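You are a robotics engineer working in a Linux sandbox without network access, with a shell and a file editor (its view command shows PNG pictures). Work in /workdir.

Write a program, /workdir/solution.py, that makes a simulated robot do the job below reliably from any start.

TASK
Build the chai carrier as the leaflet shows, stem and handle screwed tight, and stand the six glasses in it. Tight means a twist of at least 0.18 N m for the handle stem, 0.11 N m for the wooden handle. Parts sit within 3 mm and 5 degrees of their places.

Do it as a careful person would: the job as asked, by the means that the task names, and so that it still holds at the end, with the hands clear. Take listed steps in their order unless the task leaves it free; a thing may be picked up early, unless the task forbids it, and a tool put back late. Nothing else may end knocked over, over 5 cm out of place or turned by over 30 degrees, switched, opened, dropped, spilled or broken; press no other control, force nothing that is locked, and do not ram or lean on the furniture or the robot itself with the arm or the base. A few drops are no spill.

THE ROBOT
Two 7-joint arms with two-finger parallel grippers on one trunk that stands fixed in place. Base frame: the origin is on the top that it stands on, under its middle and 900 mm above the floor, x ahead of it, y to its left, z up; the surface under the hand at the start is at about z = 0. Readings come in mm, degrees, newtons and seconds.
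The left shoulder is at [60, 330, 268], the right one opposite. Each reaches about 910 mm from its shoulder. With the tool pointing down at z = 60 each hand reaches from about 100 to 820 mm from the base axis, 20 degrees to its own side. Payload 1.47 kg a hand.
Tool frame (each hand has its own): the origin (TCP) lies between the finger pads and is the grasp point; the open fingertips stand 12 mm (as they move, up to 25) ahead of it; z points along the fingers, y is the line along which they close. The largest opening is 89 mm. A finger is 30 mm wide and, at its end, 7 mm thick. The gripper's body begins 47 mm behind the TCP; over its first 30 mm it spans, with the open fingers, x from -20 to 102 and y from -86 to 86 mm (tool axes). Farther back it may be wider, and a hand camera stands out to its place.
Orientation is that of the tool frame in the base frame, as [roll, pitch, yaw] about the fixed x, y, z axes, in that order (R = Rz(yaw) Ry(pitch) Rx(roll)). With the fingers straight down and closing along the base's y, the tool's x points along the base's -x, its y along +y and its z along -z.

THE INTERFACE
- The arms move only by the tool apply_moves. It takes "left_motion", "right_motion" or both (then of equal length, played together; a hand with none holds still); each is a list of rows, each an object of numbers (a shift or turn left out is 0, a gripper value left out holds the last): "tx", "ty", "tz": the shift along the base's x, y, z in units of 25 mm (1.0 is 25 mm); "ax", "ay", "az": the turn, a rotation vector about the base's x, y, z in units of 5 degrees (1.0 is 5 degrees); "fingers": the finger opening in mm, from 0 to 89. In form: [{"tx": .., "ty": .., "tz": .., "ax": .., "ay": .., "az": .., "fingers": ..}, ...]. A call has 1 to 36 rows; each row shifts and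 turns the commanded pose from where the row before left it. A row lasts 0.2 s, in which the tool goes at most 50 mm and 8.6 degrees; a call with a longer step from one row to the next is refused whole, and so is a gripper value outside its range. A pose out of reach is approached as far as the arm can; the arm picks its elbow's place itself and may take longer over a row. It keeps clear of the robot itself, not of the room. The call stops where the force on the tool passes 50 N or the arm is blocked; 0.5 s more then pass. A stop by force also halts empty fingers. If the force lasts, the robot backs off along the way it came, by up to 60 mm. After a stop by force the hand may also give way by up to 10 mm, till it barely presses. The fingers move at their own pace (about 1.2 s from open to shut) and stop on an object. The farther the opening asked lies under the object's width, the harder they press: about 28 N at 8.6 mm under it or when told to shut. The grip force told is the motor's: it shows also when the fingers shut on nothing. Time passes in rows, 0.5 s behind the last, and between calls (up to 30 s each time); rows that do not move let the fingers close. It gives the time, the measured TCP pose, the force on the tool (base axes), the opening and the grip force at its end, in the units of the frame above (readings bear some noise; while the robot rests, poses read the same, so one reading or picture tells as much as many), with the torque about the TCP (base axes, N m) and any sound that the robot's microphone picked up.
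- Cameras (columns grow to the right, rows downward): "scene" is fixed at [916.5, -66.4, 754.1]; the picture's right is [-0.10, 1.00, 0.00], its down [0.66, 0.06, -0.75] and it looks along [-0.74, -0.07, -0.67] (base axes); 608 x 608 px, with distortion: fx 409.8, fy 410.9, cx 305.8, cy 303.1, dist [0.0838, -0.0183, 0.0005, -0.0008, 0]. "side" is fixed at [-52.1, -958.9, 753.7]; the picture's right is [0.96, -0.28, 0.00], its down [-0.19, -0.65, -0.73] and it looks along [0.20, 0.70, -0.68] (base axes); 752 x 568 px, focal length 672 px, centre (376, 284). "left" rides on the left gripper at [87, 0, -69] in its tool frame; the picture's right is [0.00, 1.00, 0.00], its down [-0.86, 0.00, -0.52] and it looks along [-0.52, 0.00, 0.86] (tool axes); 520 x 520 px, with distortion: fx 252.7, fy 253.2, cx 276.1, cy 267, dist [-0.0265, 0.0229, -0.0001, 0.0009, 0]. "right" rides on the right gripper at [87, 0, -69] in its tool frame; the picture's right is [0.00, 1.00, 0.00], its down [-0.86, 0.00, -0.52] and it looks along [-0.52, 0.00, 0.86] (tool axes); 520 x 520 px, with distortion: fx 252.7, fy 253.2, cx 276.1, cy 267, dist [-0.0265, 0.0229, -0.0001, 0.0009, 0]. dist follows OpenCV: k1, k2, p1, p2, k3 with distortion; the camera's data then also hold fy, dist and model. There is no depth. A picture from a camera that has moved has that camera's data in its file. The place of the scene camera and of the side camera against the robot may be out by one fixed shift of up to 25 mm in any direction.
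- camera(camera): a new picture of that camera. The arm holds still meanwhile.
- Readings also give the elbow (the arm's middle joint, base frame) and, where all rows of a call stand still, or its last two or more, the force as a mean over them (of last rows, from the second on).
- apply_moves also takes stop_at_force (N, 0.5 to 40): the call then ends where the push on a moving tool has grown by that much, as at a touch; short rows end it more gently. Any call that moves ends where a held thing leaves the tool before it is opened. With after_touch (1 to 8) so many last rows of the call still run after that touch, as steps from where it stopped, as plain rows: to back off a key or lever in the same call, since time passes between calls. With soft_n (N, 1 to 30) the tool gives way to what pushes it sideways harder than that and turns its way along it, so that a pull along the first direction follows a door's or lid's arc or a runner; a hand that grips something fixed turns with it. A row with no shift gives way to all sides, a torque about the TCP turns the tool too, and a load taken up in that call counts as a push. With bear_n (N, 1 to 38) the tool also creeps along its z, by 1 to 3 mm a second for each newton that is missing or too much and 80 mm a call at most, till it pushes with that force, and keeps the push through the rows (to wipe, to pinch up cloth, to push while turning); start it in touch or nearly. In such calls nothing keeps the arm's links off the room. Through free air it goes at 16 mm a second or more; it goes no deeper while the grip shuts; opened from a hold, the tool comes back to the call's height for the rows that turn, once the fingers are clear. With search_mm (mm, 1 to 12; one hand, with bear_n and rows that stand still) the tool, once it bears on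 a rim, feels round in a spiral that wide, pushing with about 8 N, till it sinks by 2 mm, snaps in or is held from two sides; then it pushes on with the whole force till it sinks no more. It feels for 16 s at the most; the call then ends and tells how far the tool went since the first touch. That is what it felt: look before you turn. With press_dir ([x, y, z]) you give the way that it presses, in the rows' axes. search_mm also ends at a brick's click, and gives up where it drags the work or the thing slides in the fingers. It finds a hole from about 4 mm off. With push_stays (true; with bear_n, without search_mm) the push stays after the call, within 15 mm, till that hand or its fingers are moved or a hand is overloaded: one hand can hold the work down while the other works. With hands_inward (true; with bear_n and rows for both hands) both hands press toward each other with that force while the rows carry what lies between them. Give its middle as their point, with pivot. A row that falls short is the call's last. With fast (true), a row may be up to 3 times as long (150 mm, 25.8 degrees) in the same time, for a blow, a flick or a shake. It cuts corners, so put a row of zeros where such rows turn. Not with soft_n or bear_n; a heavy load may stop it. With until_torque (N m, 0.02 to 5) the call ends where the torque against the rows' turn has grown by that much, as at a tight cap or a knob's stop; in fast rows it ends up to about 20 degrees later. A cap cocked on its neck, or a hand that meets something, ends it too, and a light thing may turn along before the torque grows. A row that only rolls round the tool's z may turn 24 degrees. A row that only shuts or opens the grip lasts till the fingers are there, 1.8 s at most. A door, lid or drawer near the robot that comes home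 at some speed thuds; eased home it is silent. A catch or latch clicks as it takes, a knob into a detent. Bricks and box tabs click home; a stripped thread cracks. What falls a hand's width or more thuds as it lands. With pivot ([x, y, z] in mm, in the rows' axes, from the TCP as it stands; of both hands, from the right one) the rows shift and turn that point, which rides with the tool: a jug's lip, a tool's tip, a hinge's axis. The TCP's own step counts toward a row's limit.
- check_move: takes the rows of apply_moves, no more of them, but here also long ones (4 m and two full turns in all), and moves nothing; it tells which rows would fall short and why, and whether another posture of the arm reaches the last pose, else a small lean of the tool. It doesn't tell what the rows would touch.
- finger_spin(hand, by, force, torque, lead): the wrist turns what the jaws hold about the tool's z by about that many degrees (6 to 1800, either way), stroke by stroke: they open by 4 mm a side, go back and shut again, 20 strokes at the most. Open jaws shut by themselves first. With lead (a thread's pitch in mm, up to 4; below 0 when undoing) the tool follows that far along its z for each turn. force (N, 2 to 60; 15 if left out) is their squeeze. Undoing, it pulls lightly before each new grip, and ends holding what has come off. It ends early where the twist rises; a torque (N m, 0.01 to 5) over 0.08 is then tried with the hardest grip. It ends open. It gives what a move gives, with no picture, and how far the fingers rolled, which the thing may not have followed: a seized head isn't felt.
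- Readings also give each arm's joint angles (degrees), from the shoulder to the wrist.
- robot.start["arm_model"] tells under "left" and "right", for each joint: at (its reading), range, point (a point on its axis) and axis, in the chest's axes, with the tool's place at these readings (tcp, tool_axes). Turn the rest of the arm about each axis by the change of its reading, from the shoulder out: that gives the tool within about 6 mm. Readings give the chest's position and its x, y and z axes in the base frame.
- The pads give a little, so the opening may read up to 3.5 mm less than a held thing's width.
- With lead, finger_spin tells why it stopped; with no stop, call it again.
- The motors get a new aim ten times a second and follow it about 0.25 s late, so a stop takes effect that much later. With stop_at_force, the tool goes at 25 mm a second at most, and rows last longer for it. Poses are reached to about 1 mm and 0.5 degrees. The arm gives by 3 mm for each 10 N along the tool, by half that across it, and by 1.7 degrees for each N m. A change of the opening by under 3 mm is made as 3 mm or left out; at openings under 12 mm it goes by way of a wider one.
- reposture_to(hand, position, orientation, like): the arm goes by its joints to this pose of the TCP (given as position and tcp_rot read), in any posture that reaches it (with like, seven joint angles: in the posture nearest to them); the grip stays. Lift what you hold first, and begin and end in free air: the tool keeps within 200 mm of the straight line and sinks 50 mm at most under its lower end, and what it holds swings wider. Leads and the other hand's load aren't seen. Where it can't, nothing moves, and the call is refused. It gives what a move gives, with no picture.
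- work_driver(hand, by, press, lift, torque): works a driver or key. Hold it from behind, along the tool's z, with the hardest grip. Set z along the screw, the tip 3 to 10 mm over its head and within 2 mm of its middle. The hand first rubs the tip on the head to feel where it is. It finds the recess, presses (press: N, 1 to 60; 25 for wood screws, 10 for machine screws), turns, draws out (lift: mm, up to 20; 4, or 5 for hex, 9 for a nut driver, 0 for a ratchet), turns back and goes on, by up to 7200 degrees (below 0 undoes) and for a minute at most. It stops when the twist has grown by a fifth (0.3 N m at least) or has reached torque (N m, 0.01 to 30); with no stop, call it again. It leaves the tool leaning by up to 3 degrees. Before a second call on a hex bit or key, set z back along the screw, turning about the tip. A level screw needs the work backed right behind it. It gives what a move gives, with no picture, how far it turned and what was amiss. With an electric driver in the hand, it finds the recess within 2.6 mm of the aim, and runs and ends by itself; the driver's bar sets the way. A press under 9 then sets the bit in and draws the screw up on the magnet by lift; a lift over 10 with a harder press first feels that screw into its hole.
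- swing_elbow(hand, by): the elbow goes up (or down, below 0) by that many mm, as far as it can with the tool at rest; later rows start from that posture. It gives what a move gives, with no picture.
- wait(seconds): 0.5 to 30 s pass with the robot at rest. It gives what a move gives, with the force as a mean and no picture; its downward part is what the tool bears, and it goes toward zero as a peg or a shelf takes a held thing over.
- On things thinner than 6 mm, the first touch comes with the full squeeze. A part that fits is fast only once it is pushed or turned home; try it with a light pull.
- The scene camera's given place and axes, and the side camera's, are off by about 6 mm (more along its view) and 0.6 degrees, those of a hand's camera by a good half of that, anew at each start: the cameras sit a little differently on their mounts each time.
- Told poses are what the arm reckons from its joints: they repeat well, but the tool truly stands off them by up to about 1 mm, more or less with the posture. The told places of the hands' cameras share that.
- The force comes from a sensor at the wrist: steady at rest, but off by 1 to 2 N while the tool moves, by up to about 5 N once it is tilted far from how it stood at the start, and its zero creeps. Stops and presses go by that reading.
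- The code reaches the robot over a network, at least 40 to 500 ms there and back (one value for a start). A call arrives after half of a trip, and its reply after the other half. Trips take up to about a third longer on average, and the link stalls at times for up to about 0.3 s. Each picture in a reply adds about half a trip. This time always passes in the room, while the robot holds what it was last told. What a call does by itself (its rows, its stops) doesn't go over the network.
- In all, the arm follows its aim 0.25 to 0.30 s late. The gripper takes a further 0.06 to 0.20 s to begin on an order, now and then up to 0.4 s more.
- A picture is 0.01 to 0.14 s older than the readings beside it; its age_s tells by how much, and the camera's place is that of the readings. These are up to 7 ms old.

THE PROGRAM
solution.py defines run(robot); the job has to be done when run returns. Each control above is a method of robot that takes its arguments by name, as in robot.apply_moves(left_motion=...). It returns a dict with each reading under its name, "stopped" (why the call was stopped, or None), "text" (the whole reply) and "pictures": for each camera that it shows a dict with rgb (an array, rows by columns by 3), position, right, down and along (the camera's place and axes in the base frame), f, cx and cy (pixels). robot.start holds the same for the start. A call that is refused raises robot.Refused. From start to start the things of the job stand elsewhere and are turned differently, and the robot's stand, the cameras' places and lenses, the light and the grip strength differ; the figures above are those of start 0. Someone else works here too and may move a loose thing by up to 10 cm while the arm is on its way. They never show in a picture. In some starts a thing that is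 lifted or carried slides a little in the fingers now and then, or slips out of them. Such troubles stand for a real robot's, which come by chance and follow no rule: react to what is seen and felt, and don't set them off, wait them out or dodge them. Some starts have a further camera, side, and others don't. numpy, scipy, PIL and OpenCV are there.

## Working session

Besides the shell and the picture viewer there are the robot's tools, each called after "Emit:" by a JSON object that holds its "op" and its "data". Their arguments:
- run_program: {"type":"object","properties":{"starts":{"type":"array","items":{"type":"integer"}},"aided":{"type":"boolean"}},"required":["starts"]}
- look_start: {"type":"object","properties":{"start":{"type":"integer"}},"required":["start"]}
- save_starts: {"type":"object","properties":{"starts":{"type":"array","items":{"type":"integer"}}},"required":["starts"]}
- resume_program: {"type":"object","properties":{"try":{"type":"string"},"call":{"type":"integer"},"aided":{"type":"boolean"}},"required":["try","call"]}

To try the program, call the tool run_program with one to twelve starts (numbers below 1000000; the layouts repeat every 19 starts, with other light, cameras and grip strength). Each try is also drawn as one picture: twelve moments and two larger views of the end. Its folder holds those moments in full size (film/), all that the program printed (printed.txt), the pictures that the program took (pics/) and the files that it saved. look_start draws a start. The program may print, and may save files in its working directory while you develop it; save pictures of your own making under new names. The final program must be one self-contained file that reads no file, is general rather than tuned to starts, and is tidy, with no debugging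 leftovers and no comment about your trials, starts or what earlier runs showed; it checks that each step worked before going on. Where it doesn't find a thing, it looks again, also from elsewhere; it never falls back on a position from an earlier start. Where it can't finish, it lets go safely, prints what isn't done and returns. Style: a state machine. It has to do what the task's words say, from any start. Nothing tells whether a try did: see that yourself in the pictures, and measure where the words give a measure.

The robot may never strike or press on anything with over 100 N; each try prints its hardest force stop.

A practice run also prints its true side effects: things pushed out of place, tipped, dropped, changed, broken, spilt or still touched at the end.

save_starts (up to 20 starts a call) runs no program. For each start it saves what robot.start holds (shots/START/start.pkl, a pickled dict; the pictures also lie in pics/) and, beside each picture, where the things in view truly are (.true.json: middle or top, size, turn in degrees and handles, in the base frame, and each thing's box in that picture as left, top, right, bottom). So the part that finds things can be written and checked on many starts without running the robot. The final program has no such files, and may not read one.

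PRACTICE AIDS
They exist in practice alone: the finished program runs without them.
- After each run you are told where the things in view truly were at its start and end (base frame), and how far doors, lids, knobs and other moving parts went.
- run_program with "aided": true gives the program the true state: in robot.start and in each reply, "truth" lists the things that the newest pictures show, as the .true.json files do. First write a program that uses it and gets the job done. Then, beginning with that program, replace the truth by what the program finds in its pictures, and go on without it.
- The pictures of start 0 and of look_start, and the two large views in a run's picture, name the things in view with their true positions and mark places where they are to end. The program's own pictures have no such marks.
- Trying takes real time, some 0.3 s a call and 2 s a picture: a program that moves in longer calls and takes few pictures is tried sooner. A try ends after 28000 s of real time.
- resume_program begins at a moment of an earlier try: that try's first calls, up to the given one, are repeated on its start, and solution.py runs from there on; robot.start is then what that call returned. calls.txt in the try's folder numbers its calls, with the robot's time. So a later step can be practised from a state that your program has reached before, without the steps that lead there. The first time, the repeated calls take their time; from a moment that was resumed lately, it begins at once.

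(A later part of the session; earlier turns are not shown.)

```bash
cd /workdir; cat src/a_head.py src/b_things.py src/c_body.py src/d_arm.py
```

```text
"""Builds the chai carrier: pillars, rack, stem, six glasses, wooden handle.

Lengths are in mm, angles in degrees, poses are 4 x 4 matrices in the base frame.
"""
from collections import namedtuple
from contextlib import suppress

import cv2
import numpy as np
from scipy.ndimage import gaussian_filter, map_coordinates
from scipy.sparse.csgraph import dijkstra
from scipy.spatial.transform import Rotation

UP = np.array([0., 0., 1.])


class Trouble(Exception):
    """A step did not work out; the state machine looks again and goes on."""


class Refusal(Trouble):
    """A move could not be begun."""


# ---------------------------------------------------------------- poses

def shift(x=0., y=0., z=0.):
    pose = np.eye(4)
    pose[:3, 3] = x, y, z
    return pose


def turn(x=0., y=0., z=0.):
    """The pose of a rotation vector."""
    pose = np.eye(4)
    pose[:3, :3] = Rotation.from_rotvec([x, y, z], degrees=True).as_matrix()
    return pose


def tool(yaw, lean=0.):
    """Fingers down; a positive lean raises the camera's side of the hand."""
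    return turn(z=yaw) @ turn(y=lean + 180)


def inverse(pose):
    return np.linalg.inv(pose)


def apply(pose, points):
    """Maps points by one pose, or by each pose of a stack."""
    return points @ np.swapaxes(pose[..., :3, :3], -1, -2) + pose[..., None, :3, 3]


def heading(vector):
    return np.degrees(np.arctan2(vector[1], vector[0]))


def norm(vectors):
    return np.linalg.norm(vectors, axis=-1)


def circle(count):
    angles = np.arange(count) * 2 * np.pi / count
    return np.c_[np.cos(angles), np.sin(angles), np.zeros(count)]


# ---------------------------------------------------------------- the things

# A piece is a rectangle round the z axis, widened by a radius that changes with the height above the thing's foot.
Piece = namedtuple('Piece', 'heights radii material length width', defaults=(None, 0, 0))
SHAPES = {
    'base': [Piece((0, 16), (0, 0), 'teak', 130, 84), Piece((16, 78), (4, 4), 'brass')],
    'rack': [Piece((0, 6), (0, 0), 'pine', 130, 84)],
    'deck': [Piece((56, 62), (0, 0), 'pine', 130, 84)],  # the rack on its pillars, measured from the base's foot
    'pillar': [Piece((10, 50), (7, 7), 'brass'), Piece((50, 60), (4, 4), 'brass'), Piece((0, 10), (4, 4), 'brass')],
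    'stem': [Piece((0, 4), (13.5, 13.5), 'brass'), Piece((4, 58), (8.5, 8.5), 'brass'),
             Piece((58, 78), (12, 12), 'brass'), Piece((78, 90), (3.5, 3.5), 'brass')],
    'handle': [Piece((14, 15.6, 19.5, 26.5, 30.4, 32), (.5, 4, 5.5, 5.5, 4, .5), 'teak', 34, 4.5),
               Piece((0, 14), (12, 12), 'brass')],
    'glass': [Piece((0, 85), (20, 29), 'glass')],
    'brim': [Piece((48, 85), (25, 29), 'veil')],  # what shows of a glass above the rack
    'rest': [Piece((0, 20), (0, 0), length=50, width=98)],
    'board': [Piece((0, 16), (0, 0), length=32, width=25)],
    'zone': [Piece((0, 100), (75, 75))],
    'column': [Piece((0, 14), (63, 63)), Piece((14, 270), (46, 46))],
    'mast': [Piece((0, 70), (46, 46)), Piece((70, 112), (0, 0), length=62, width=26), Piece((112, 800), (22, 22))],
}
PLATES = 'base', 'rack', 'deck'
CORNERS = np.array([(x, y, 16.) for x in (-118, 118) for y in (-72, 72)])
PADS = np.array([(x, y, 16.) for x in (0, -78, 78) for y in (-44, 44)])
# Where the feet of the parts belong on the base, in the leaflet's order.
SEATS = {'pillar': CORNERS - 10 * UP, 'rack': [56 * UP], 'stem': [62 * UP], 'glass': PADS, 'handle': [140 * UP]}
TWISTS = {'stem': .18, 'handle': .11}  # N m that count as tight
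BOARD = 16  # the top of the board that the pillars and the handle come on
LYING = {'pillar': (7, 30, 0), 'stem': (12.8, 45, 1.2), 'glass': (24.4, 42.5, -6)}  # height and place of the middle, dip


def lying(kind, place, direction):
    """The pose of a round thing that lies with its middle over the place, its axis this way and its x axis upward."""
    height, middle, dip = LYING[kind]
    return shift(place[0], place[1], height) @ turn(z=direction + 180) @ turn(y=-90 - dip) @ shift(z=-middle)


def rims(piece, count=24):
    """Points round a piece at each of its heights."""
    ring = circle(count)
    corners = np.clip(ring * (1.5 + 2 * max(piece.radii)), -1, 1) * (piece.length, piece.width, 0)
    return np.concatenate([corners + radius * ring + height * UP for height, radius in zip(piece.heights, piece.radii)])


class Thing:
    def __init__(self, kind, pose, pads=PADS):
        self.kind, self.pose, self.pieces = kind, pose, SHAPES[kind]
        self.pads = pads  # for a plate: where pads or open holes show on it
        self.points = np.concatenate([rims(piece) for piece in self.pieces])
        self.seat = None  # its pose on the base, once it is built in
        self.turned, self.tight = 0., False  # for the parts that are screwed on

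    @property
    def place(self):
        return self.pose[:3, 3]

    @property
    def middle(self):
        return self.place + self.pose[:3, 2] * self.points[:, 2].max() / 2

    @property
    def upright(self):
        return self.pose[2, 2] > .9

    def likenesses(self, pose):
        """The poses in which the thing looks as it does in this one."""
        round_about = pose[2, 2] > .9 and self.kind not in ('rack', 'handle')
        return [pose @ turn(z=angle) for angle in range(0, 360, 15 if round_about else 180)]

    def distance(self, points):
        """How far each point lies outside the thing."""
        x, y, z = np.moveaxis((points - self.place) @ self.pose[:3, :3], -1, 0)
        nearest = np.inf
        for heights, radii, _, length, width in self.pieces:
            flat = box_distance(abs(x) - length, abs(y) - width) - np.interp(z, heights, radii)
            nearest = np.minimum(nearest, box_distance(flat, np.maximum(heights[0] - z, z - heights[-1])))
        return nearest


def box_distance(a, b):
    return np.hypot(np.maximum(a, 0), np.maximum(b, 0)) + np.minimum(np.maximum(a, b), 0)


class World:
    """What is known of the table: the things on it, and how far out it is free."""

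    AMPLE = 50

    def __init__(self):
        self.things = []
        self.edge = 400.

    def all(self, kind):
        return [thing for thing in self.things if thing.kind == kind]

    def one(self, kind):
        found = self.all(kind)
        if not found:
            raise Trouble(f'the {kind} was not found')
        return found[0]

    def loose(self, *kinds):
        return [thing for thing in self.things if thing.kind in kinds and thing.seat is None]

    def built(self, kind):
        return [thing for thing in self.all(kind) if thing.seat is not None]

    def open_seats(self, kind):
        """The poses on the base where a part of this kind is still wanted."""
        return [shift(*place) for place in SEATS[kind]
                if all(norm(place - thing.seat[:3, 3]) > 20 for thing in self.built(kind))]

    def due(self):
        """The kind of part that the leaflet asks for next, if any."""
        for kind in SEATS:
            if self.open_seats(kind) or kind in TWISTS and not self.one(kind).tight:
                return kind
        return None

    def carrier(self):
        return [thing for thing in self.things if thing.kind == 'base' or thing.seat is not None]

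    def top(self):
        """The plate of the carrier that shows from above."""
        return Thing('deck' if self.built('rack') else 'base', self.one('base').pose,
                     [seat[:3, 3] for seat in self.open_seats('glass')])

    def move(self, thing, pose):
        thing.pose = pose
        if thing.kind == 'base':
            for part in self.things:
                if part.seat is not None:
                    part.pose = pose @ part.seat

    def room(self, centres, radii, ignore=()):
        """The least gap between each set of balls and the things."""
        gaps = np.full(centres.shape[:-1], 2. * self.AMPLE)
        low = centres[..., 2] - radii < 200 + self.AMPLE
        points, nearest = centres[low], gaps[low]
        for thing in self.things:
            if thing not in ignore:
                near = norm(points - thing.place) < norm(thing.points).max() + 2 * self.AMPLE
                nearest[near] = np.minimum(nearest[near], thing.distance(points[near]))
        gaps[low] = nearest
        return np.minimum((gaps - radii).min(-1), self.AMPLE)

    def margin(self, centres, radii):
        """The least gap to the part of the table behind the parts, where the leaflet and other things stand."""
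        x, z = centres[..., 0], centres[..., 2]
        gaps = np.minimum(box_distance(self.edge + 45 - x, z - 290), box_distance(self.edge + 20 - x, z - 45))
        return np.minimum((gaps - radii).min(-1), self.AMPLE)


# ---------------------------------------------------------------- the robot's body

def fingertip(opening):
    """How far the fingertips stand ahead of the TCP."""
    return np.sqrt(55 ** 2 - (opening / 2 - 9) ** 2) - 30


def hand_balls(opening):
    """Balls (x, y, z, radius) that fill the gripper, in the tool frame."""
    tip, half = fingertip(opening), opening / 2
    balls = [(0, y, -67, 23) for y in (-31, 0, 31)] + [(0, y, -105, 33) for y in (-18, 18)]
    balls += [(0, 0, -140, 42), (0, 0, -180, 42), (0, 42, -172, 14), (-42, 0, -96, 19), (58, 0, -105, 14),
              (90, 0, -78, 23)]
    for side in (-1, 1):
        balls += [(0, side * (half + 15), tip - 50, 16), (0, side * (half + 30), tip - 70, 18)]
        balls += [(x * (15.5 - r), side * (half + r), tip - back, r)
                  for back, r in ((4, 4), (17, 4.5), (31, 5.5)) for x in (-1, 0, 1)]
    return np.array(balls, float)


class Chain:
    """Kinematics and bulk of one arm, for stacks of postures."""

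    def __init__(self, model, chest):
        self.rest = np.array(model['at'], float)
        self.low, self.high = np.array(model['range'], float).T
        self.points = np.array(model['point'], float) + chest
        self.axes = np.array(model['axis'], float) / norm(model['axis'])[:, None]
        self.tcp = shift(*(np.array(model['tcp']) + chest))
        self.tcp[:3, :3] = Rotation.from_matrix(np.transpose(model['tool_axes'])).as_matrix()
        self.shoulder, self.side = self.points[0], np.sign(self.axes[0, 2])
        self.twists = np.zeros((7, 4, 4))
        self.twists[:, :3, :3] = [np.cross(np.eye(3), axis) for axis in self.axes]
        self.twists[:, :3, 3] = np.cross(self.points, self.axes)
        _, across2, upper, across4, fore, across6, along = self.axes * self.side
        shoulder, elbow, wrist, flange = self.points[[1, 3, 5, 6]]
        balls = [(0, shoulder - 15 * across2, 52), (0, shoulder - 15 * across2 - 60 * UP, 50),
                 (1, shoulder + 68 * across2, 47), (1, shoulder + 68 * across2 + 80 * upper, 45),
                 (1, shoulder + 30 * across2 + 130 * upper, 45), (1, shoulder + 175 * upper, 46),
                 (2, shoulder + 235 * upper, 46), (2, elbow + 30 * across4, 47), (3, elbow - 55 * across4, 45),
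                 (3, wrist - 275 * fore - 25 * across4, 45), (3, wrist - 210 * fore, 44),
                 (4, wrist - 150 * fore, 42), (4, wrist - 95 * fore - 35 * across6, 38),
                 (4, wrist - 50 * fore - 55 * across6, 34), (4, wrist - 55 * across6, 35),
                 (5, wrist, 42), (5, flange - 100 * along, 43), (5, flange - 60 * along, 42)]
        self.links, self.centres, self.radii = (np.array(column) for column in zip(*balls))

    def frames(self, postures):
        angles = np.radians(postures - self.rest)[..., None, None]
        frames = np.eye(4) + np.sin(angles) * self.twists + (1 - np.cos(angles)) * (self.twists @ self.twists)
        for joint in range(1, 7):
            frames[:, joint] = frames[:, joint - 1] @ frames[:, joint]
        return frames

    def poses(self, postures):
        return self.frames(postures)[:, 6] @ self.tcp

    def balls(self, postures):
        return apply(self.frames(postures)[:, self.links], self.centres[:, None])[:, :, 0]

    def solve(self, poses, postures, rounds=30):
        """The postures next to the given ones that reach the poses, and which of them do."""
        low, high, held = self.low + 4, self.high - 4, np.zeros(postures.shape, bool)
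        low[6], high[6] = -180, 180
        for _ in range(rounds):
            frames = self.frames(postures)
            now = frames[:, 6] @ self.tcp
            spin = Rotation.from_matrix(poses[:, :3, :3] @ now[:, :3, :3].swapaxes(1, 2)).as_rotvec()
            miss = np.c_[(poses - now)[:, :3, 3] / 300, spin]
            axes = (frames[..., :3, :3] @ self.axes[..., None])[..., 0]
            levers = now[:, None, :3, 3] - apply(frames, self.points[:, None])[:, :, 0]
            gain = np.concatenate([np.cross(axes, levers) / 300, axes], 2)
            gain[held] *= .2
            step = gain @ np.linalg.solve(gain.swapaxes(1, 2) @ gain + 1e-3 * np.eye(6), miss[..., None])
            step = np.degrees(step[..., 0]) * np.where(held, .2, 1)
            postures = postures + step / np.maximum(1, abs(step).max(1, keepdims=True) / 25)
            postures[:, 6] = (postures[:, 6] + 180) % 360 - 180
            postures, held = np.clip(postures, low, high), (postures < low + 1) | (postures > high - 1)
        return postures, (norm(miss) < .002) & (abs(postures[:, 6]) < self.high[6] - 5)

    def seeds(self, poses):
        """First guesses for each pose: the elbow up or swung out, the wrist plain or turned."""
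        shapes = [(0, 0, 0, 120, 0, 60, 0), (35, 0, -45, 130, -30, 60, 0), (-35, 0, 45, 130, 30, 60, 0),
                  (0, -10, 0, 150, 70, 70, 0), (0, -10, 0, 150, -70, 70, 0)]
        seeds = np.tile(np.array(shapes, float), (len(poses), 1, 1))
        wrists = poses[:, :3, 3] - 247 * poses[:, :3, 2] - self.shoulder
        seeds[..., 0] += self.side * heading(wrists.T)[:, None]
        tools = self.poses(seeds.reshape(-1, 7)).reshape(len(poses), -1, 4, 4)
        seeds[..., 6] = np.sign(self.axes[6] @ self.tcp[:3, 2]) * heading((inverse(tools) @ poses[:, None])[..., 0].T).T
        return seeds

    def strain(self, postures):
        """The cost of a posture: twisted, near a joint's end, or near a singularity."""
        room = np.minimum(postures - self.low, self.high - postures)
        return (abs(postures) @ [.02, 0, .1, 0, .08, 0, .01] + np.maximum(0, 16 - room).sum(1)
                + np.maximum(0, 22 - postures[:, 5]) + np.maximum(0, 45 - postures[:, 3])
                + 2 * np.maximum(0, postures[:, 0] - 115))


# ---------------------------------------------------------------- moving an arm

Station = namedtuple('Station', 'cost pose hover posture')
Station.__doc__ = 'A tool pose that is reached straight down from a hover pose, held in this posture.'


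class Arm(Chain):
    PARK = np.array([-88., -30, 0, 125, 0, 85, 0])
    TRAVEL_GAPS = 25, 10, 4  # kept between stations, in the order of clearance()

    def __init__(self, robot, name, readings, world):
        super().__init__(robot.start['arm_model'][name], np.array(robot.start['chest position']))
        self.robot, self.name, self.readings, self.world = robot, name, readings, world
        self.aim = self.pose  # the commanded pose, which is steadier than the measured one
        self.load = self.grip = None
        self.hold = np.eye(4)  # the load's pose in the tool frame
        self.mount = np.eye(4)  # how the camera sits against its told place
        self.other = None
        self.barred = []  # postures that the robot would not take or go down from
        self.random = np.random.default_rng(0)
        self.trunk = [Thing('mast', shift())]
        self.trunk += [Thing('column', shift(self.shoulder[0], side * self.shoulder[1])) for side in (-1, 1)]

    def read(self, name):
        return np.array(self.readings[f'{self.name}_{name}'], float)

    @property
    def pose(self):
        pose = shift(*self.read('position'))
        pose[:3, :3] = Rotation.from_euler('xyz', self.read('tcp_rot'), degrees=True).as_matrix()
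        return pose

    @property
    def posture(self):
        return self.read('joint angles')

    @property
    def opening(self):
        return float(self.read('gripper_width'))

    @property
    def torque(self):
        return self.read('torque')

    @property
    def push(self):
        """The upward force on the tool."""
        return self.read('wrist_force')[2]

    def holds(self):
        """Whether the fingers are still on the load."""
        return abs(self.opening - self.grip.width) < 5

    # Planning

    def bulk(self, opening, load=None, hold=None):
        """The balls of the hand and of what it holds."""
        balls = hand_balls(opening)
        if load is None:
            return balls
        return np.r_[balls, np.c_[apply(hold, load.points), np.zeros(len(load.points))]]

    def clearance(self, postures, bulk, ignore, partner=PARK):
        """For each posture the gaps to the things and the table, to the far clutter, and to the robot itself.

        The last is what is left over after the distances that the robot insists on. Partner is the other arm's posture.
        """
        own, moving = self.balls(postures), self.links >= 4
        centres = np.concatenate([own[:, moving], apply(self.poses(postures), bulk[:, :3])], 1)
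        radii = np.r_[self.radii[moving], bulk[:, 3]]
        room = np.minimum(self.world.room(centres, radii, ignore), (centres[..., 2] - radii).min(1))
        body = [(part.distance(centres) - radii - (38 if part.kind == 'column' else 14) * (radii > 0)).min(1) - 1
                for part in self.trunk]
        inner, fore, outer = self.links <= 1, (self.links == 3) | (self.links == 4), self.links >= 2
        keep = np.r_[np.where(self.links[moving] == 4, 36, 20), np.full(len(bulk), 20)]
        body.append(ball_gap(centres, radii + keep, own[:, inner], self.radii[inner]))
        hand = np.r_[np.zeros(moving.sum(), bool), bulk[:, 2] > -145]
        body.append(ball_gap(centres[:, hand], radii[hand] + 14, own[:, fore], self.radii[fore]))
        other, other_hand = self.other, hand_balls(self.other.opening)
        others = np.concatenate([other.balls(partner[None]), apply(other.poses(partner[None]), other_hand[:, :3])], 1)
        body.append(ball_gap(np.concatenate([centres, own[:, outer]], 1), np.r_[radii, self.radii[outer]] + 48,
                             others, np.r_[other.radii, other_hand[:, 3]]))
        return np.c_[room, self.world.margin(centres, radii), np.min(body, 0)]

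    def stations(self, poses, costs, bulk, ignore, height):
        """The stations for those poses that can be reached from the hover height, cheapest first."""
        poses, shares = np.array(poses), np.array([0, .06, .15, .27, .4, .6, .8, 1])
        lines = np.repeat(poses[:, None], len(shares), 1)
        lines[..., 2, 3] += np.maximum(height - poses[:, 2, 3:], 0) * shares
        hand = bulk[bulk[:, 3] > 0]
        centres, radii = apply(lines, hand[:, :3]), 1.15 * hand[:, 3]
        room = self.world.room(centres, radii, ignore).min(1)
        margin = self.world.margin(centres, radii).min(1)
        costs = costs + 120 / (2 + np.maximum(room, 0)) + .5 * np.maximum(0, 20 - margin) + 2 * np.maximum(0, -margin)
        index = np.flatnonzero((room > 1) & (margin > -25) & ((centres[:, 0, :, 2] - radii).min(1) > .5))
        if not len(index):
            return []
        seeds = self.seeds(poses[index])
        index = np.repeat(index, seeds.shape[1])
        postures, extra = seeds.reshape(-1, 7), np.zeros(len(index))
        for level in (0, 2, 4, 5, 6, 7):
            before = postures
            postures, good = self.solve(lines[index, level], before, 6 if level else 30)
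            if level:
                good &= abs(postures - before).max(1) < 30
            index, postures, extra = index[good], postures[good], extra[good]
            if not len(index):
                return []
            _, margin, body = self.clearance(postures, bulk, ignore).T
            wrist = self.world.room(self.balls(postures), self.radii, ignore)
            extra = np.maximum(extra, self.strain(postures) + np.maximum(0, 12 - body) + 8 * np.maximum(0, -body))
            good = (body > -12) & (wrist > 10) & (margin > -25)
            index, postures, extra = index[good], postures[good], extra[good]
            if not len(index):
                return []
        total = costs[index] + extra + .01 * abs(postures - self.posture).sum(1)
        for posture in self.barred:
            total += 150 * (abs(postures - posture).max(1) < 12)
        best = {}
        for row in np.argsort(total):
            best.setdefault(index[row], Station(total[row], poses[index[row]], lines[index[row], -1], postures[row]))
        return list(best.values())

    def route(self, goal, detour):
        """Postures that lead to the goal by straight, clear joint moves."""
        bulk, ignore = self.bulk(self.opening, self.load, self.hold), [self.load]
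        ends = np.array([self.posture, goal])
        least = np.minimum(self.TRAVEL_GAPS, self.clearance(ends, bulk, ignore, self.other.posture).min(0) - 2)

        def clear(postures):
            return (self.clearance(postures, bulk, ignore, self.other.posture) > least).all(1)

        tucked = np.array([(swing, *shape, roll) for swing in np.linspace(*ends[:, 0], 3) for roll in ends[:, 6]
                           for shape in ((-30, 0, 125, 0, 85), (-60, 0, 150, 0, 90), (-10, 0, 100, 0, 90))])
        mix = self.random.dirichlet((.6, .6, .5), 200)
        mix = mix[:, :2] @ ends + mix[:, 2:] * self.random.choice(tucked, 200)
        mix += self.random.normal(size=mix.shape) * self.random.random((200, 1)) * (25, 15, 15, 20, 25, 25, 50)
        mix = np.clip(mix, self.low + 8, self.high - 8)
        tucked, mix = tucked[clear(tucked)], mix[clear(mix)]
        nodes = np.r_[ends, tucked, mix]
        spans = norm((nodes[:, None] - nodes) * (1, 1, 1, 1, .6, .6, .25))
        lengths = spans + 15 + 50 * (np.arange(len(nodes)) >= len(nodes) - len(mix))
        lengths[:2, :2] *= not detour
        passed = set()
        for _ in range(400):
            lead = dijkstra(lengths, indices=1, return_predecessors=True)[1]
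            path = [0]
            while lead[path[-1]] >= 0:
                path.append(lead[path[-1]])
            if len(path) == 1:
                break
            for a, b in zip(path, path[1:]):
                if (a, b) not in passed and not all(clear(np.linspace(nodes[a], nodes[b], count)).all()
                                                    for count in (9, 8 + int(spans[a, b] / 2))):
                    lengths[a, b] = lengths[b, a] = 0
                    break
                passed.add((a, b))
            else:
                return nodes[path]
        raise Refusal(f'no free way for the {self.name} arm')

    def roll_room(self, sense):
        """How far the tool can roll from here: clockwise from above, or against it for a negative sense."""
        posture, bulk = self.posture[None], self.bulk(44)
        for angle in range(0, 360, 15):
            after, good = self.solve((self.aim @ turn(z=sense * (angle + 15)))[None], posture, 4)
            room, _, body = self.clearance(after, bulk, self.world.carrier())[0]
            if not good[0] or abs(after - posture).max() > 30 or room < 10 or body < -4:
                return angle
            posture = after
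        return 360

    # Acting

    def call(self, control, **arguments):
        """Calls a control of the robot; returns why it stopped early, if it did."""
        try:
            reply = getattr(self.robot, control)(**arguments)
        except self.robot.Refused as refusal:
            raise Refusal(f'{control} was refused: {refusal}')
        self.readings.update(reply)
        return reply['stopped']

    def park(self):
        if abs(self.PARK - self.posture).max() > 10:
            self.travel(self.PARK)

    def travel(self, goal, pose=None):
        """Goes through free air to a posture, by another way if the robot refuses one."""
        for refusals in range(5):
            path = self.route(goal, detour=refusals > 0)
            steps = np.concatenate([np.linspace(a, b, 2 + int(abs(b - a)[:6].max() / 70))[1:]
                                    for a, b in zip(path, path[1:])])
            poses = self.poses(steps)
            if pose is not None:
                poses[-1] = pose
            try:
                for posture, aim in zip(steps, poses):
                    self.reposture(posture, aim)
                return
            except Refusal:
                continue
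        raise Refusal(f'the robot refuses every way for the {self.name} arm')

    def reposture(self, posture, pose):
        angles = Rotation.from_matrix(pose[:3, :3]).as_euler('xyz', degrees=True)
        stopped = self.call('reposture_to', hand=self.name, position=pose[:3, 3].tolist(),
                            orientation=angles.tolist(), like=posture.tolist())
        self.aim = self.pose if stopped else pose
        if stopped:
            raise Trouble(stopped)

    def rows(self, steps, pace, twist):
        """Rows through the steps, which are poses or finger openings, at so many mm and degrees a row."""
        rows, last = [], self.aim
        for step in steps:
            if np.isscalar(step):
                rows.append({'fingers': float(step)})
                continue
            spin = Rotation.from_matrix(step[:3, :3] @ last[:3, :3].T).as_rotvec(degrees=True)
            way = (step - last)[:3, 3]
            count = 1 + int(max(norm(way) / pace, norm(spin) / twist) - .01)
            values = np.r_[way / 25, spin / 5] / count
            rows += [dict(zip(('tx', 'ty', 'tz', 'ax', 'ay', 'az'), values.tolist()))] * count
            last = step
        return rows, last

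    def reaches(self, pose):
        reply = self.robot.check_move(**{f'{self.name}_motion': self.rows([pose], 30, 8)[0]})
        return 'fall short' not in reply['text']

    def glide(self, *steps, pace=30, twist=8, **options):
        """Moves the tool along straight lines; returns why it stopped early, if it did."""
        rows, goal = self.rows(steps, pace, twist)
        for first in range(0, len(rows), 36):
            stopped = self.call('apply_moves', **{f'{self.name}_motion': rows[first:first + 36]}, **options)
            if stopped:
                break
        astray = norm((self.pose - goal)[:3, 3]) > 6
        self.aim = self.pose if stopped or astray else goal
        return stopped or ('the arm fell short' if astray else None)

    def move(self, *steps, **options):
        stopped = self.glide(*steps, **options)
        if stopped:
            raise Trouble(stopped)

    def raised(self, height):
        """The commanded pose, brought to a height."""
        return shift(z=height - self.aim[2, 3]) @ self.aim


def rolled(pose, angle, lead=0.):
    """Poses that roll a tool clockwise from above, sinking by the lead for each full turn."""
    return [pose @ turn(z=part) @ shift(z=lead * part / 360) for part in np.linspace(0, angle, 4)[1:]]


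def ball_gap(centres, radii, others, other_radii):
    squares = (centres ** 2).sum(-1)[:, :, None] + (others ** 2).sum(-1)[:, None] - 2 * centres @ others.swapaxes(1, 2)
    return (np.sqrt(np.maximum(squares, 0)) - radii[:, None] - other_radii).min((1, 2))
```

```bash
cd /workdir; cat src/e_view.py src/f_plan.py
```

```text
# ---------------------------------------------------------------- pictures

Sighting = namedtuple('Sighting', 'pose score seen')
Sighting.__doc__ = "A fitted pose, the contrast along the thing's outline there (0 to 1), and the share of it in view."


def ramp(values, none, full):
    return np.clip((values - none) / (full - none), 0, 1)


def materials(rgb):
    """How much each pixel looks like each material, judged by its hue against that of the table."""
    smooth = gaussian_filter(rgb.astype(float), (.7, .7, 0))
    red, green, blue = np.moveaxis(np.log(smooth + 4), -1, 0)
    warmth, tint = red - blue, green - (red + blue) / 2
    lit = (smooth.mean(2) > 50) & (smooth.max(2) < 235)
    lit[int(.8 * len(lit)):] = False
    table = lit & (abs(warmth - .2) < .35)
    for _ in range(3):
        white = np.median(warmth[table]), np.median(tint[table])
        table = lit & (abs(warmth - white[0]) < .15)
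    warmth, tint = warmth - white[0], tint - white[1]
    brass = ramp(tint, .11, .24) * ramp(warmth, .25, .5)
    tint = tint - .14 * warmth
    return {'brass': brass,
            'teak': ramp(tint, -.025, -.1) * ramp(warmth, -.05, .1),
            'pine': ramp(warmth, .12, .48) * ramp(tint, -.09, -.04),
            'veil': 8 * (green - red) * (1 - brass),
            'glass': ramp(tint, -.01, .06) * ramp(tint, .17, .12) * (1 - brass) * ramp(smooth.mean(2), 15, 30)}


def pick_out(image, pixels):
    return map_coordinates(image, (pixels[..., 1], pixels[..., 0]), order=1)


def paint(mask, polygon, value):
    cv2.fillPoly(mask, [np.round(polygon).astype(np.int32)], int(value))


class View:
    """A picture from a hand's camera, with the parts of it that the hand and its load leave open."""

    def __init__(self, picture, arm):
        self.arm, self.evidence = arm, materials(picture['rgb'])
        self.colours = gaussian_filter(np.moveaxis(picture['rgb'], -1, 0).astype(float), (0, .6, .6))
        self.told = shift(*picture['position'])
        self.told[:3, :3] = Rotation.from_matrix(np.c_[picture['right'], picture['down'], picture['along']]).as_matrix()
        self.focus = np.array([picture['f'], picture.get('fy', picture['f'])])
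        self.centre = np.array([picture['cx'], picture['cy']])
        self.lens = picture.get('dist', np.zeros(5))
        self.past_hand = np.zeros(picture['rgb'].shape[:2], np.uint8)
        self.past_hand[4:int(.83 * len(self.past_hand)), 4:-4] = 1
        for finger in np.split(hand_balls(arm.opening)[11:], 2):
            skin = finger[:, None, :3] + (finger[:, None, 3:] + 2) * np.r_[np.eye(3), -np.eye(3)]
            pixels = self.project(apply(arm.pose, skin.reshape(-1, 3)))
            paint(self.past_hand, cv2.convexHull(pixels.astype(np.float32)), 0)
        past_load = np.ones_like(self.past_hand)
        if arm.load:
            held = Thing(arm.load.kind, arm.pose @ arm.hold)
            for points, _, hollow in self.contours(held):
                paint(past_load, self.project(apply(held.pose, points)), hollow)
        self.open = cv2.erode(self.past_hand & past_load, np.ones((9, 9), np.uint8))

    @property
    def pose(self):
        return self.told @ self.arm.mount

    def project(self, points):
        local = apply(inverse(self.pose), points)
        flat = np.clip(local[..., :2] / np.maximum(local[..., 2:], 5), -3, 3)
        k1, k2, p1, p2, k3 = self.lens
        square = np.minimum((flat ** 2).sum(-1, keepdims=True), 2.5)
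        bent = flat * (1 + square * (k1 + square * (k2 + square * k3)) + 2 * flat @ [[p2], [p1]]) + square * (p2, p1)
        return bent * self.focus + self.centre

    def contours(self, thing):
        """The closed outlines of a thing from here, in its own frame: (points, material, whether it is a hole)."""
        eye = apply(inverse(thing.pose), self.pose[None, :3, 3])[0]
        if thing.kind in PLATES:
            return plate_contours(thing, eye)
        contours = []
        for piece in thing.pieces:
            points = rims(piece)
            if thing.kind != 'pillar' or piece.heights[0] > 0 or not thing.upright or thing.place[2] > 10:
                pixels = self.project(apply(thing.pose, points))
                order = cv2.convexHull(pixels.astype(np.float32), returnPoints=False).ravel()
                order = np.r_[order, order[0]]
                way = np.r_[0, np.cumsum(norm(np.diff(pixels[order], axis=0)))]
                marks = np.linspace(0, way[-1], int(np.clip(way[-1] / 2, 12, 100)), endpoint=False)
                outline = np.transpose([np.interp(marks, way, axis) for axis in points[order].T])
                contours.append((outline, piece.material, False))
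        return contours

    def edges(self, thing, reach, held=False):
        """Along the open part of the outline: points, pixels, outward normals, evidence profiles; and its share."""
        steps = np.arange(-reach - 3, reach + 3.1, .5)
        contours = self.contours(thing)
        outlines = [self.project(apply(thing.pose, points)) for points, _, _ in contours]
        parts, total = [], 0
        for (points, material, hollow), pixels in zip(contours, outlines):
            normals = outward(pixels) * (-1 if hollow else 1)
            keep = np.ones(len(points), bool)
            if thing.kind not in PLATES:
                for other in outlines:
                    if other is not pixels:
                        keep &= ((pixels[:, None] - other) * outward(other)).sum(-1).max(1) > .5
            total += keep.sum()
            keep &= pick_out(self.past_hand if held else self.open, pixels) > 0
            profiles = pick_out(self.evidence[material], (pixels[:, None] + steps[:, None] * normals[:, None])[keep])
            parts.append((points[keep], pixels[keep], normals[keep], profiles))
        points, pixels, normals, profiles = (np.concatenate(column) for column in zip(*parts))
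        return points, pixels, normals, profiles, len(points) / max(total, 1)

    def sharpen(self, pixels, normals):
        """Moves points that lie near an edge onto the steepest change of colour."""
        steps = np.arange(-2.25, 2.3, .5)
        profiles = np.array([pick_out(plane, pixels[:, None] + steps[:, None] * normals[:, None])
                             for plane in self.colours])
        change = (profiles[..., -2:] - profiles[..., :2]).sum(-1, keepdims=True)
        slopes = (np.diff(profiles) * change).sum(0)
        weights = np.maximum(slopes - .5 * slopes.max(1, keepdims=True), 1e-9)
        return pixels + (weights @ (steps[1:] - .25) / weights.sum(1))[:, None] * normals


def outward(pixels):
    """The outward normals of a closed outline."""
    along = np.roll(pixels, -1, 0) - np.roll(pixels, 1, 0)
    normals = along[:, ::-1] * (1, -1) / np.maximum(norm(along), 1e-6)[:, None]
    return normals * np.sign((normals * (pixels - pixels.mean(0))).sum())


def plate_contours(plate, eye):
    """The edge of a plate, its pads or holes, and on the deck the pillars' tips."""
    (low, high), _, material, length, width = plate.pieces[0]

    def wall(points, normals, low=low, high=high):
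        """A wall that faces the eye ends at its foot, any other at its top."""
        return points * (1, 1, 0) + UP * np.where(((eye - points) * normals).sum(1, keepdims=True) < 0, high, low)

    sides = []
    for normal, half, span in zip(circle(4), (length, width) * 2, (width, length) * 2):
        marks = np.linspace(6 - span, span - 6, span // 3)[:, None]
        sides.append(wall(half * normal + marks * np.cross(UP, normal), normal))
    contours, ring = [(np.concatenate(sides), material, False)], circle(36)
    contours += [(pad + 24 * ring if plate.kind == 'base' else wall(pad + 27 * ring, -ring), material, True)
                 for pad in plate.pads]
    if plate.kind == 'deck':
        contours += [(wall(corner + 4 * ring[::2], ring[::2], high, high + 4), 'brass', False) for corner in CORNERS]
    return contours


def steepest(profiles, reach):
    """Where each profile falls most, and by how much."""
    places = np.arange(-reach, reach + .1, .5)
    sums = np.cumsum(np.pad(profiles, ((0, 0), (1, 0))), 1)
    count = len(places)
    falls = (sums[:, 6:6 + count] - sums[:, :count] - sums[:, 13:] + sums[:, 7:7 + count]) / 6
    best = (falls - .1 * abs(places) / (reach + 1)).argmax(1)
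    peak = falls[np.arange(len(best)), best]
    weights = np.maximum(falls - .6 * peak[:, None], 1e-9) * (abs(places - places[best, None]) < 2.5)
    return (weights * places).sum(1) / weights.sum(1), peak


def fit(thing, views, reaches=(6, 3, 2), spread=(20, 20, 0, 0, 0, 20), frame=None, mount=False):
    """Moves a pose of the thing till its outline meets the edges in the views.

    The reaches say how many pixels away an edge is sought, round by round. The spread gives the expected shifts and
    turns, about the thing's middle or, for a held thing, the tool's frame. With mount, the camera's seat on the hand
    is fitted as well.
    """
    held, arm = frame is not None, views[0].arm
    frame = frame if held else shift(*thing.middle)
    spread = np.r_[spread, mount * np.array([4, 4, 4, .6, .6, .6])]
    free, own, trial = spread > 0, inverse(frame) @ thing.pose, Thing(thing.kind, thing.pose, thing.pads)

    def misses(shares):
        values = np.zeros(12)
        values[free] = shares * spread[free]
        trial.pose = frame @ shift(*values[:3]) @ turn(*values[3:6]) @ own
        if mount:
            arm.mount = shift(*values[6:9]) @ turn(*values[9:])
        return np.concatenate([((view.project(apply(trial.pose, points)) - marks) * normals).sum(1)
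                               for view, points, marks, normals in targets] + [[]])

    shares = np.zeros(free.sum())
    for reach in reaches:
        targets, weights = [], []
        for view in views:
            points, pixels, normals, profiles, _ = view.edges(trial, reach, held)
            offsets, falls = steepest(profiles, reach)
            marks = pixels + offsets[:, None] * normals
            targets.append((view, points, view.sharpen(marks, normals) if reach < 3 else marks, normals))
            weights.append(ramp(falls, .12, .6))
        weights = np.concatenate(weights)
        for _ in range(3):
            now = misses(shares)
            gain = np.transpose([(misses(shares + 1e-3 * step) - now) / 1e-3 for step in np.eye(len(shares))])
            trust = weights / (1 + (now / (.4 * reach)) ** 2)
            shares -= np.linalg.solve((gain.T * trust) @ gain + np.eye(len(shares)), gain.T @ (trust * now) + shares)
        misses(shares)
    profiles, shown = zip(*[view.edges(trial, 0, held)[3:] for view in views])
    falls = steepest(np.concatenate(profiles), 0)[1]
    return Sighting(trial.pose, falls.sum() / max(len(falls), 15), max(shown))


# ---------------------------------------------------------------- choosing grips and places

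# For each kind: height of the grip on its axis, width there, opening to come with, TCP height to carry at.
Handling = namedtuple('Handling', 'height width opening hover')
HANDLING = {
    'base': Handling(70, 8, 30, 200),
    'rack': Handling(14, 42, 60, 170),
    'pillar': Handling(49, 14, 28, 180),
    'stem': Handling(72, 24, 42, 200),
    'handle': Handling(31, 24, 44, 230),
    'glass': Handling(77, 58, 69, 235),
}
Grip = namedtuple('Grip', 'cost pose width opening')
Grip.__doc__ = "The tool's pose in the frame of the thing that it holds."
Plan = namedtuple('Plan', 'cost arm grip picks targets places')
LEANS = 0, 15, -15, 30, -30, 45


def grips(thing, leans):
    """The ways to hold the thing as it stands or lies now, cheapest first."""
    height, width, opening, _ = HANDLING[thing.kind]
    if thing.kind == 'rack':  # it is held by the web between two of its holes
        back = max(height, fingertip(width) + 2 - thing.place[2]) - 3
        return [Grip(12 * (x != 0) + 3 * abs(lean), shift(x, 0, 3) @ tool(0, lean) @ shift(z=-back), width, opening)
                for lean in ((0, 10, -10, 20, -20) if thing.place[2] > 10 else (0,)) for x in (0, -78, 78)]
    if thing.upright:
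        return [Grip(abs(lean), shift(z=height) @ tool(0, lean), width, opening) for lean in leans]
    # A thing that lies is taken aslant near its top to be stood up, or anyhow to be laid down elsewhere.
    choices = [(height - 4, width, lean, .5 * max(0, abs(lean) - 45))
               for lean in (-45, -30, -60, 60, 75, -75, 90, -90, 110, -110, -125)]
    if thing.kind == 'stem':
        choices += [(31, 17, lean, abs(abs(lean) - 90)) for lean in (90, -90, 75, -75, 105, -105, 60, -60, 120, -120)]
    found = []
    for height, width, lean, cost in choices:
        sin, cos = np.sin(np.radians(abs(lean))), np.cos(np.radians(lean))
        back = max(0, fingertip(width) + (15.5 * abs(cos) + 2.5 - LYING[thing.kind][0]) / sin)
        found.append(Grip(cost, shift(z=height - 14 * cos) @ tool(0, lean) @ shift(z=-back), width, width + 14))
    return sorted(found, key=lambda grip: grip.cost)


class Planner:
    def __init__(self, world, arms):
        self.world, self.arms, self.random = world, arms, np.random.default_rng(0)

    def stations(self, arm, thing, grip, poses, costs=0):
        """Stations for the tool poses, with the thing in this grip."""
        beneath = {'rack': self.world.all('rest'), 'handle': self.world.built('stem')}.get(thing.kind, [])
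        bulk = arm.bulk(grip.opening, thing, inverse(grip.pose))
        return arm.stations(poses, costs, bulk, [thing] + beneath, HANDLING[thing.kind].hover) if poses else []

    def picks(self, arm, thing, grip):
        poses = [pose @ grip.pose for pose in thing.likenesses(thing.pose)]
        return self.stations(arm, thing, grip, [pose for pose in poses if pose[2, 2] < -.4])

    def places(self, arm, thing, grip, targets):
        """Stations that put the thing, held so, at one of the (cost, pose) targets."""
        return self.stations(arm, thing, grip, [pose @ grip.pose for _, pose in targets],
                             np.array([cost for cost, _ in targets]))

    def plan(self, thing, targets, leans=LEANS):
        """The cheapest arm and grip that take the thing from where it is to a target, if any does."""
        best = None
        for grip in grips(thing, leans):
            if best and best.cost < grip.cost + 30:
                break
            for arm in self.arms:
                picks = self.picks(arm, thing, grip)
                places = picks and self.places(arm, thing, grip, targets)
                cost = places and grip.cost + picks[0].cost + places[0].cost
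                if places and (not best or cost < best.cost):
                    best = Plan(cost, arm, grip, picks, targets, places)
        return best

    def hindrance(self, thing, planning, *arguments):
        """The loose thing that most keeps a way of planning from a plan, and the zones to take it out of."""
        things = self.world.things
        movable = [other for other in self.world.loose('glass', 'stem') if other is not thing]
        self.world.things = [other for other in things if other not in movable]
        plan = movable and planning(thing, *arguments)
        self.world.things = things
        if not plan:
            return None
        poses, balls = np.array([plan.picks[0].pose, plan.places[0].pose]), hand_balls(plan.grip.opening)
        worst = min(movable, key=lambda other: (other.distance(apply(poses, balls[:, :3])) - balls[:, 3]).min())
        return worst, [Thing('zone', shift(*pose[:2, 3])) for pose in poses]

    def spots(self, thing, avoid=(), count=8):
        """Free (cost, place) spots on the table, well apart, the handiest for both arms first."""
        x, y = np.meshgrid(np.arange(110, self.world.edge - 30, 15), np.arange(-450, 451, 15))
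        grid = np.c_[x.ravel(), y.ravel(), np.full(x.size, 12.)]
        others = [other for other in self.world.things if other is not thing] + self.arms[0].trunk + list(avoid)
        gaps = np.min([other.distance(grid + other.place[2] * UP) for other in others], 0)
        gaps -= {'glass': 29, 'stem': 25}.get(thing.kind, 40)
        costs = 800 / np.clip(gaps, 1, 70) + 30 * (norm(grid - thing.place) < 60) + 3 * self.random.random(len(grid))
        for arm in self.arms:
            reach = norm((grid - arm.shoulder)[:, :2])
            costs += .5 * np.maximum(0, 240 - reach) + .15 * np.maximum(0, reach - 540)
        found = []
        for index in np.argsort(costs):
            if gaps[index] > 20 and len(found) < count and all(norm(grid[index] - place) > 60 for _, place in found):
                found.append((costs[index], grid[index] * (1, 1, 0)))
        return found

    def standing_spots(self, thing, avoid=(), extra=0):
        return [(cost + extra, shift(*place) @ turn(z=angle))
                for cost, place in self.spots(thing, avoid) for angle in range(0, 360, 30)]

    def relay(self, thing, avoid):
        """A plan to move a thing elsewhere: upright if one grip does that, else lying so that the next one does."""
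        plan = thing.kind != 'pillar' and self.plan(thing, self.standing_spots(thing, avoid))
        if thing.upright or plan and plan.cost < 85:
            return plan
        grip = grips(thing, ())[0]
        laid = [(cost, lying(thing.kind, place, direction) @ turn(z=180))
                for cost, place in self.spots(thing, avoid) for direction in range(0, 360, 30)]
        laid = [(station.cost, pose) for arm in self.arms for station in self.places(arm, thing, grip, laid)[:15]
                for pose in thing.likenesses(station.pose @ inverse(grip.pose))]
        return self.plan(thing, laid) or plan

    def site(self):
        """Where the base should stand for the build, and the loose things that are in its way there."""
        base, right = self.world.one('base'), self.arms[0]
        steps = np.arange(-240, 241, 12)
        moves = np.array(np.meshgrid(steps, steps, np.arange(-90, 91, 10))).reshape(3, -1).T

        def poses(moves):
            stack = np.tile(base.pose, (len(moves), 1, 1))
            stack[:, :3, :3] = Rotation.from_euler('z', moves[:, 2:], degrees=True).as_matrix() @ base.pose[:3, :3]
            stack[:, :2, 3] += moves[:, :2]
            return stack

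        stack = poses(moves)
        corners, centres = apply(stack, CORNERS)[..., :2], stack[:, :2, 3]
        seats = np.concatenate([corners, apply(stack, PADS)[..., :2]], 1)
        nearest = np.repeat((130, 208, 145), (4, 2, 4))  # to a shoulder: the corners, the middle pads, the outer pads
        spare = np.min([norm(seats - arm.shoulder[:2]) - nearest for arm in self.arms], (0, 2))
        good = (spare > 0) & (norm(corners - right.shoulder[:2]).max(1) < 600)
        good &= (norm(corners).min(1) > 105) & (norm(centres) > 190) & (centres[:, 0] < self.world.edge - 85)
        good &= (corners[..., 0].min(1) > 40) & (corners[..., 0].max(1) < self.world.edge)
        costs = norm(moves * (1, 1, 2)) + (60 + 3 * np.maximum(0, 15 - spare)) * moves.any(1)
        moves, costs = moves[good], costs[good]
        loose = self.world.loose('glass', 'stem')
        fixed = self.world.loose('rack', 'rest', 'board') + right.trunk
        blocked = np.zeros((len(loose + fixed), len(moves)), bool)
        for row, thing in enumerate(loose + fixed):
            points = apply(thing.pose, thing.points)
            points = np.c_[points[:, :2], np.full(len(points), 8.)][points[:, 2] < 40]
            margin = min(12, base.distance(points).min() - .5)
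            for share in (.2, .4, .6, .8, 1):
                local = abs(apply(inverse(poses(moves * share)), points))
                blocked[row] |= box_distance(local[..., 0] - 130, local[..., 1] - 84).min(1) < margin
        costs = costs + 150 * blocked[:len(loose)].sum(0) + 1e6 * blocked[len(loose):].any(0)
        if not len(costs) or costs.min() > 1e6:
            return base.pose, []
        best = costs.argmin()
        return poses(moves[best:best + 1])[0], [thing for thing, hit in zip(loose, blocked[:, best]) if hit]
```

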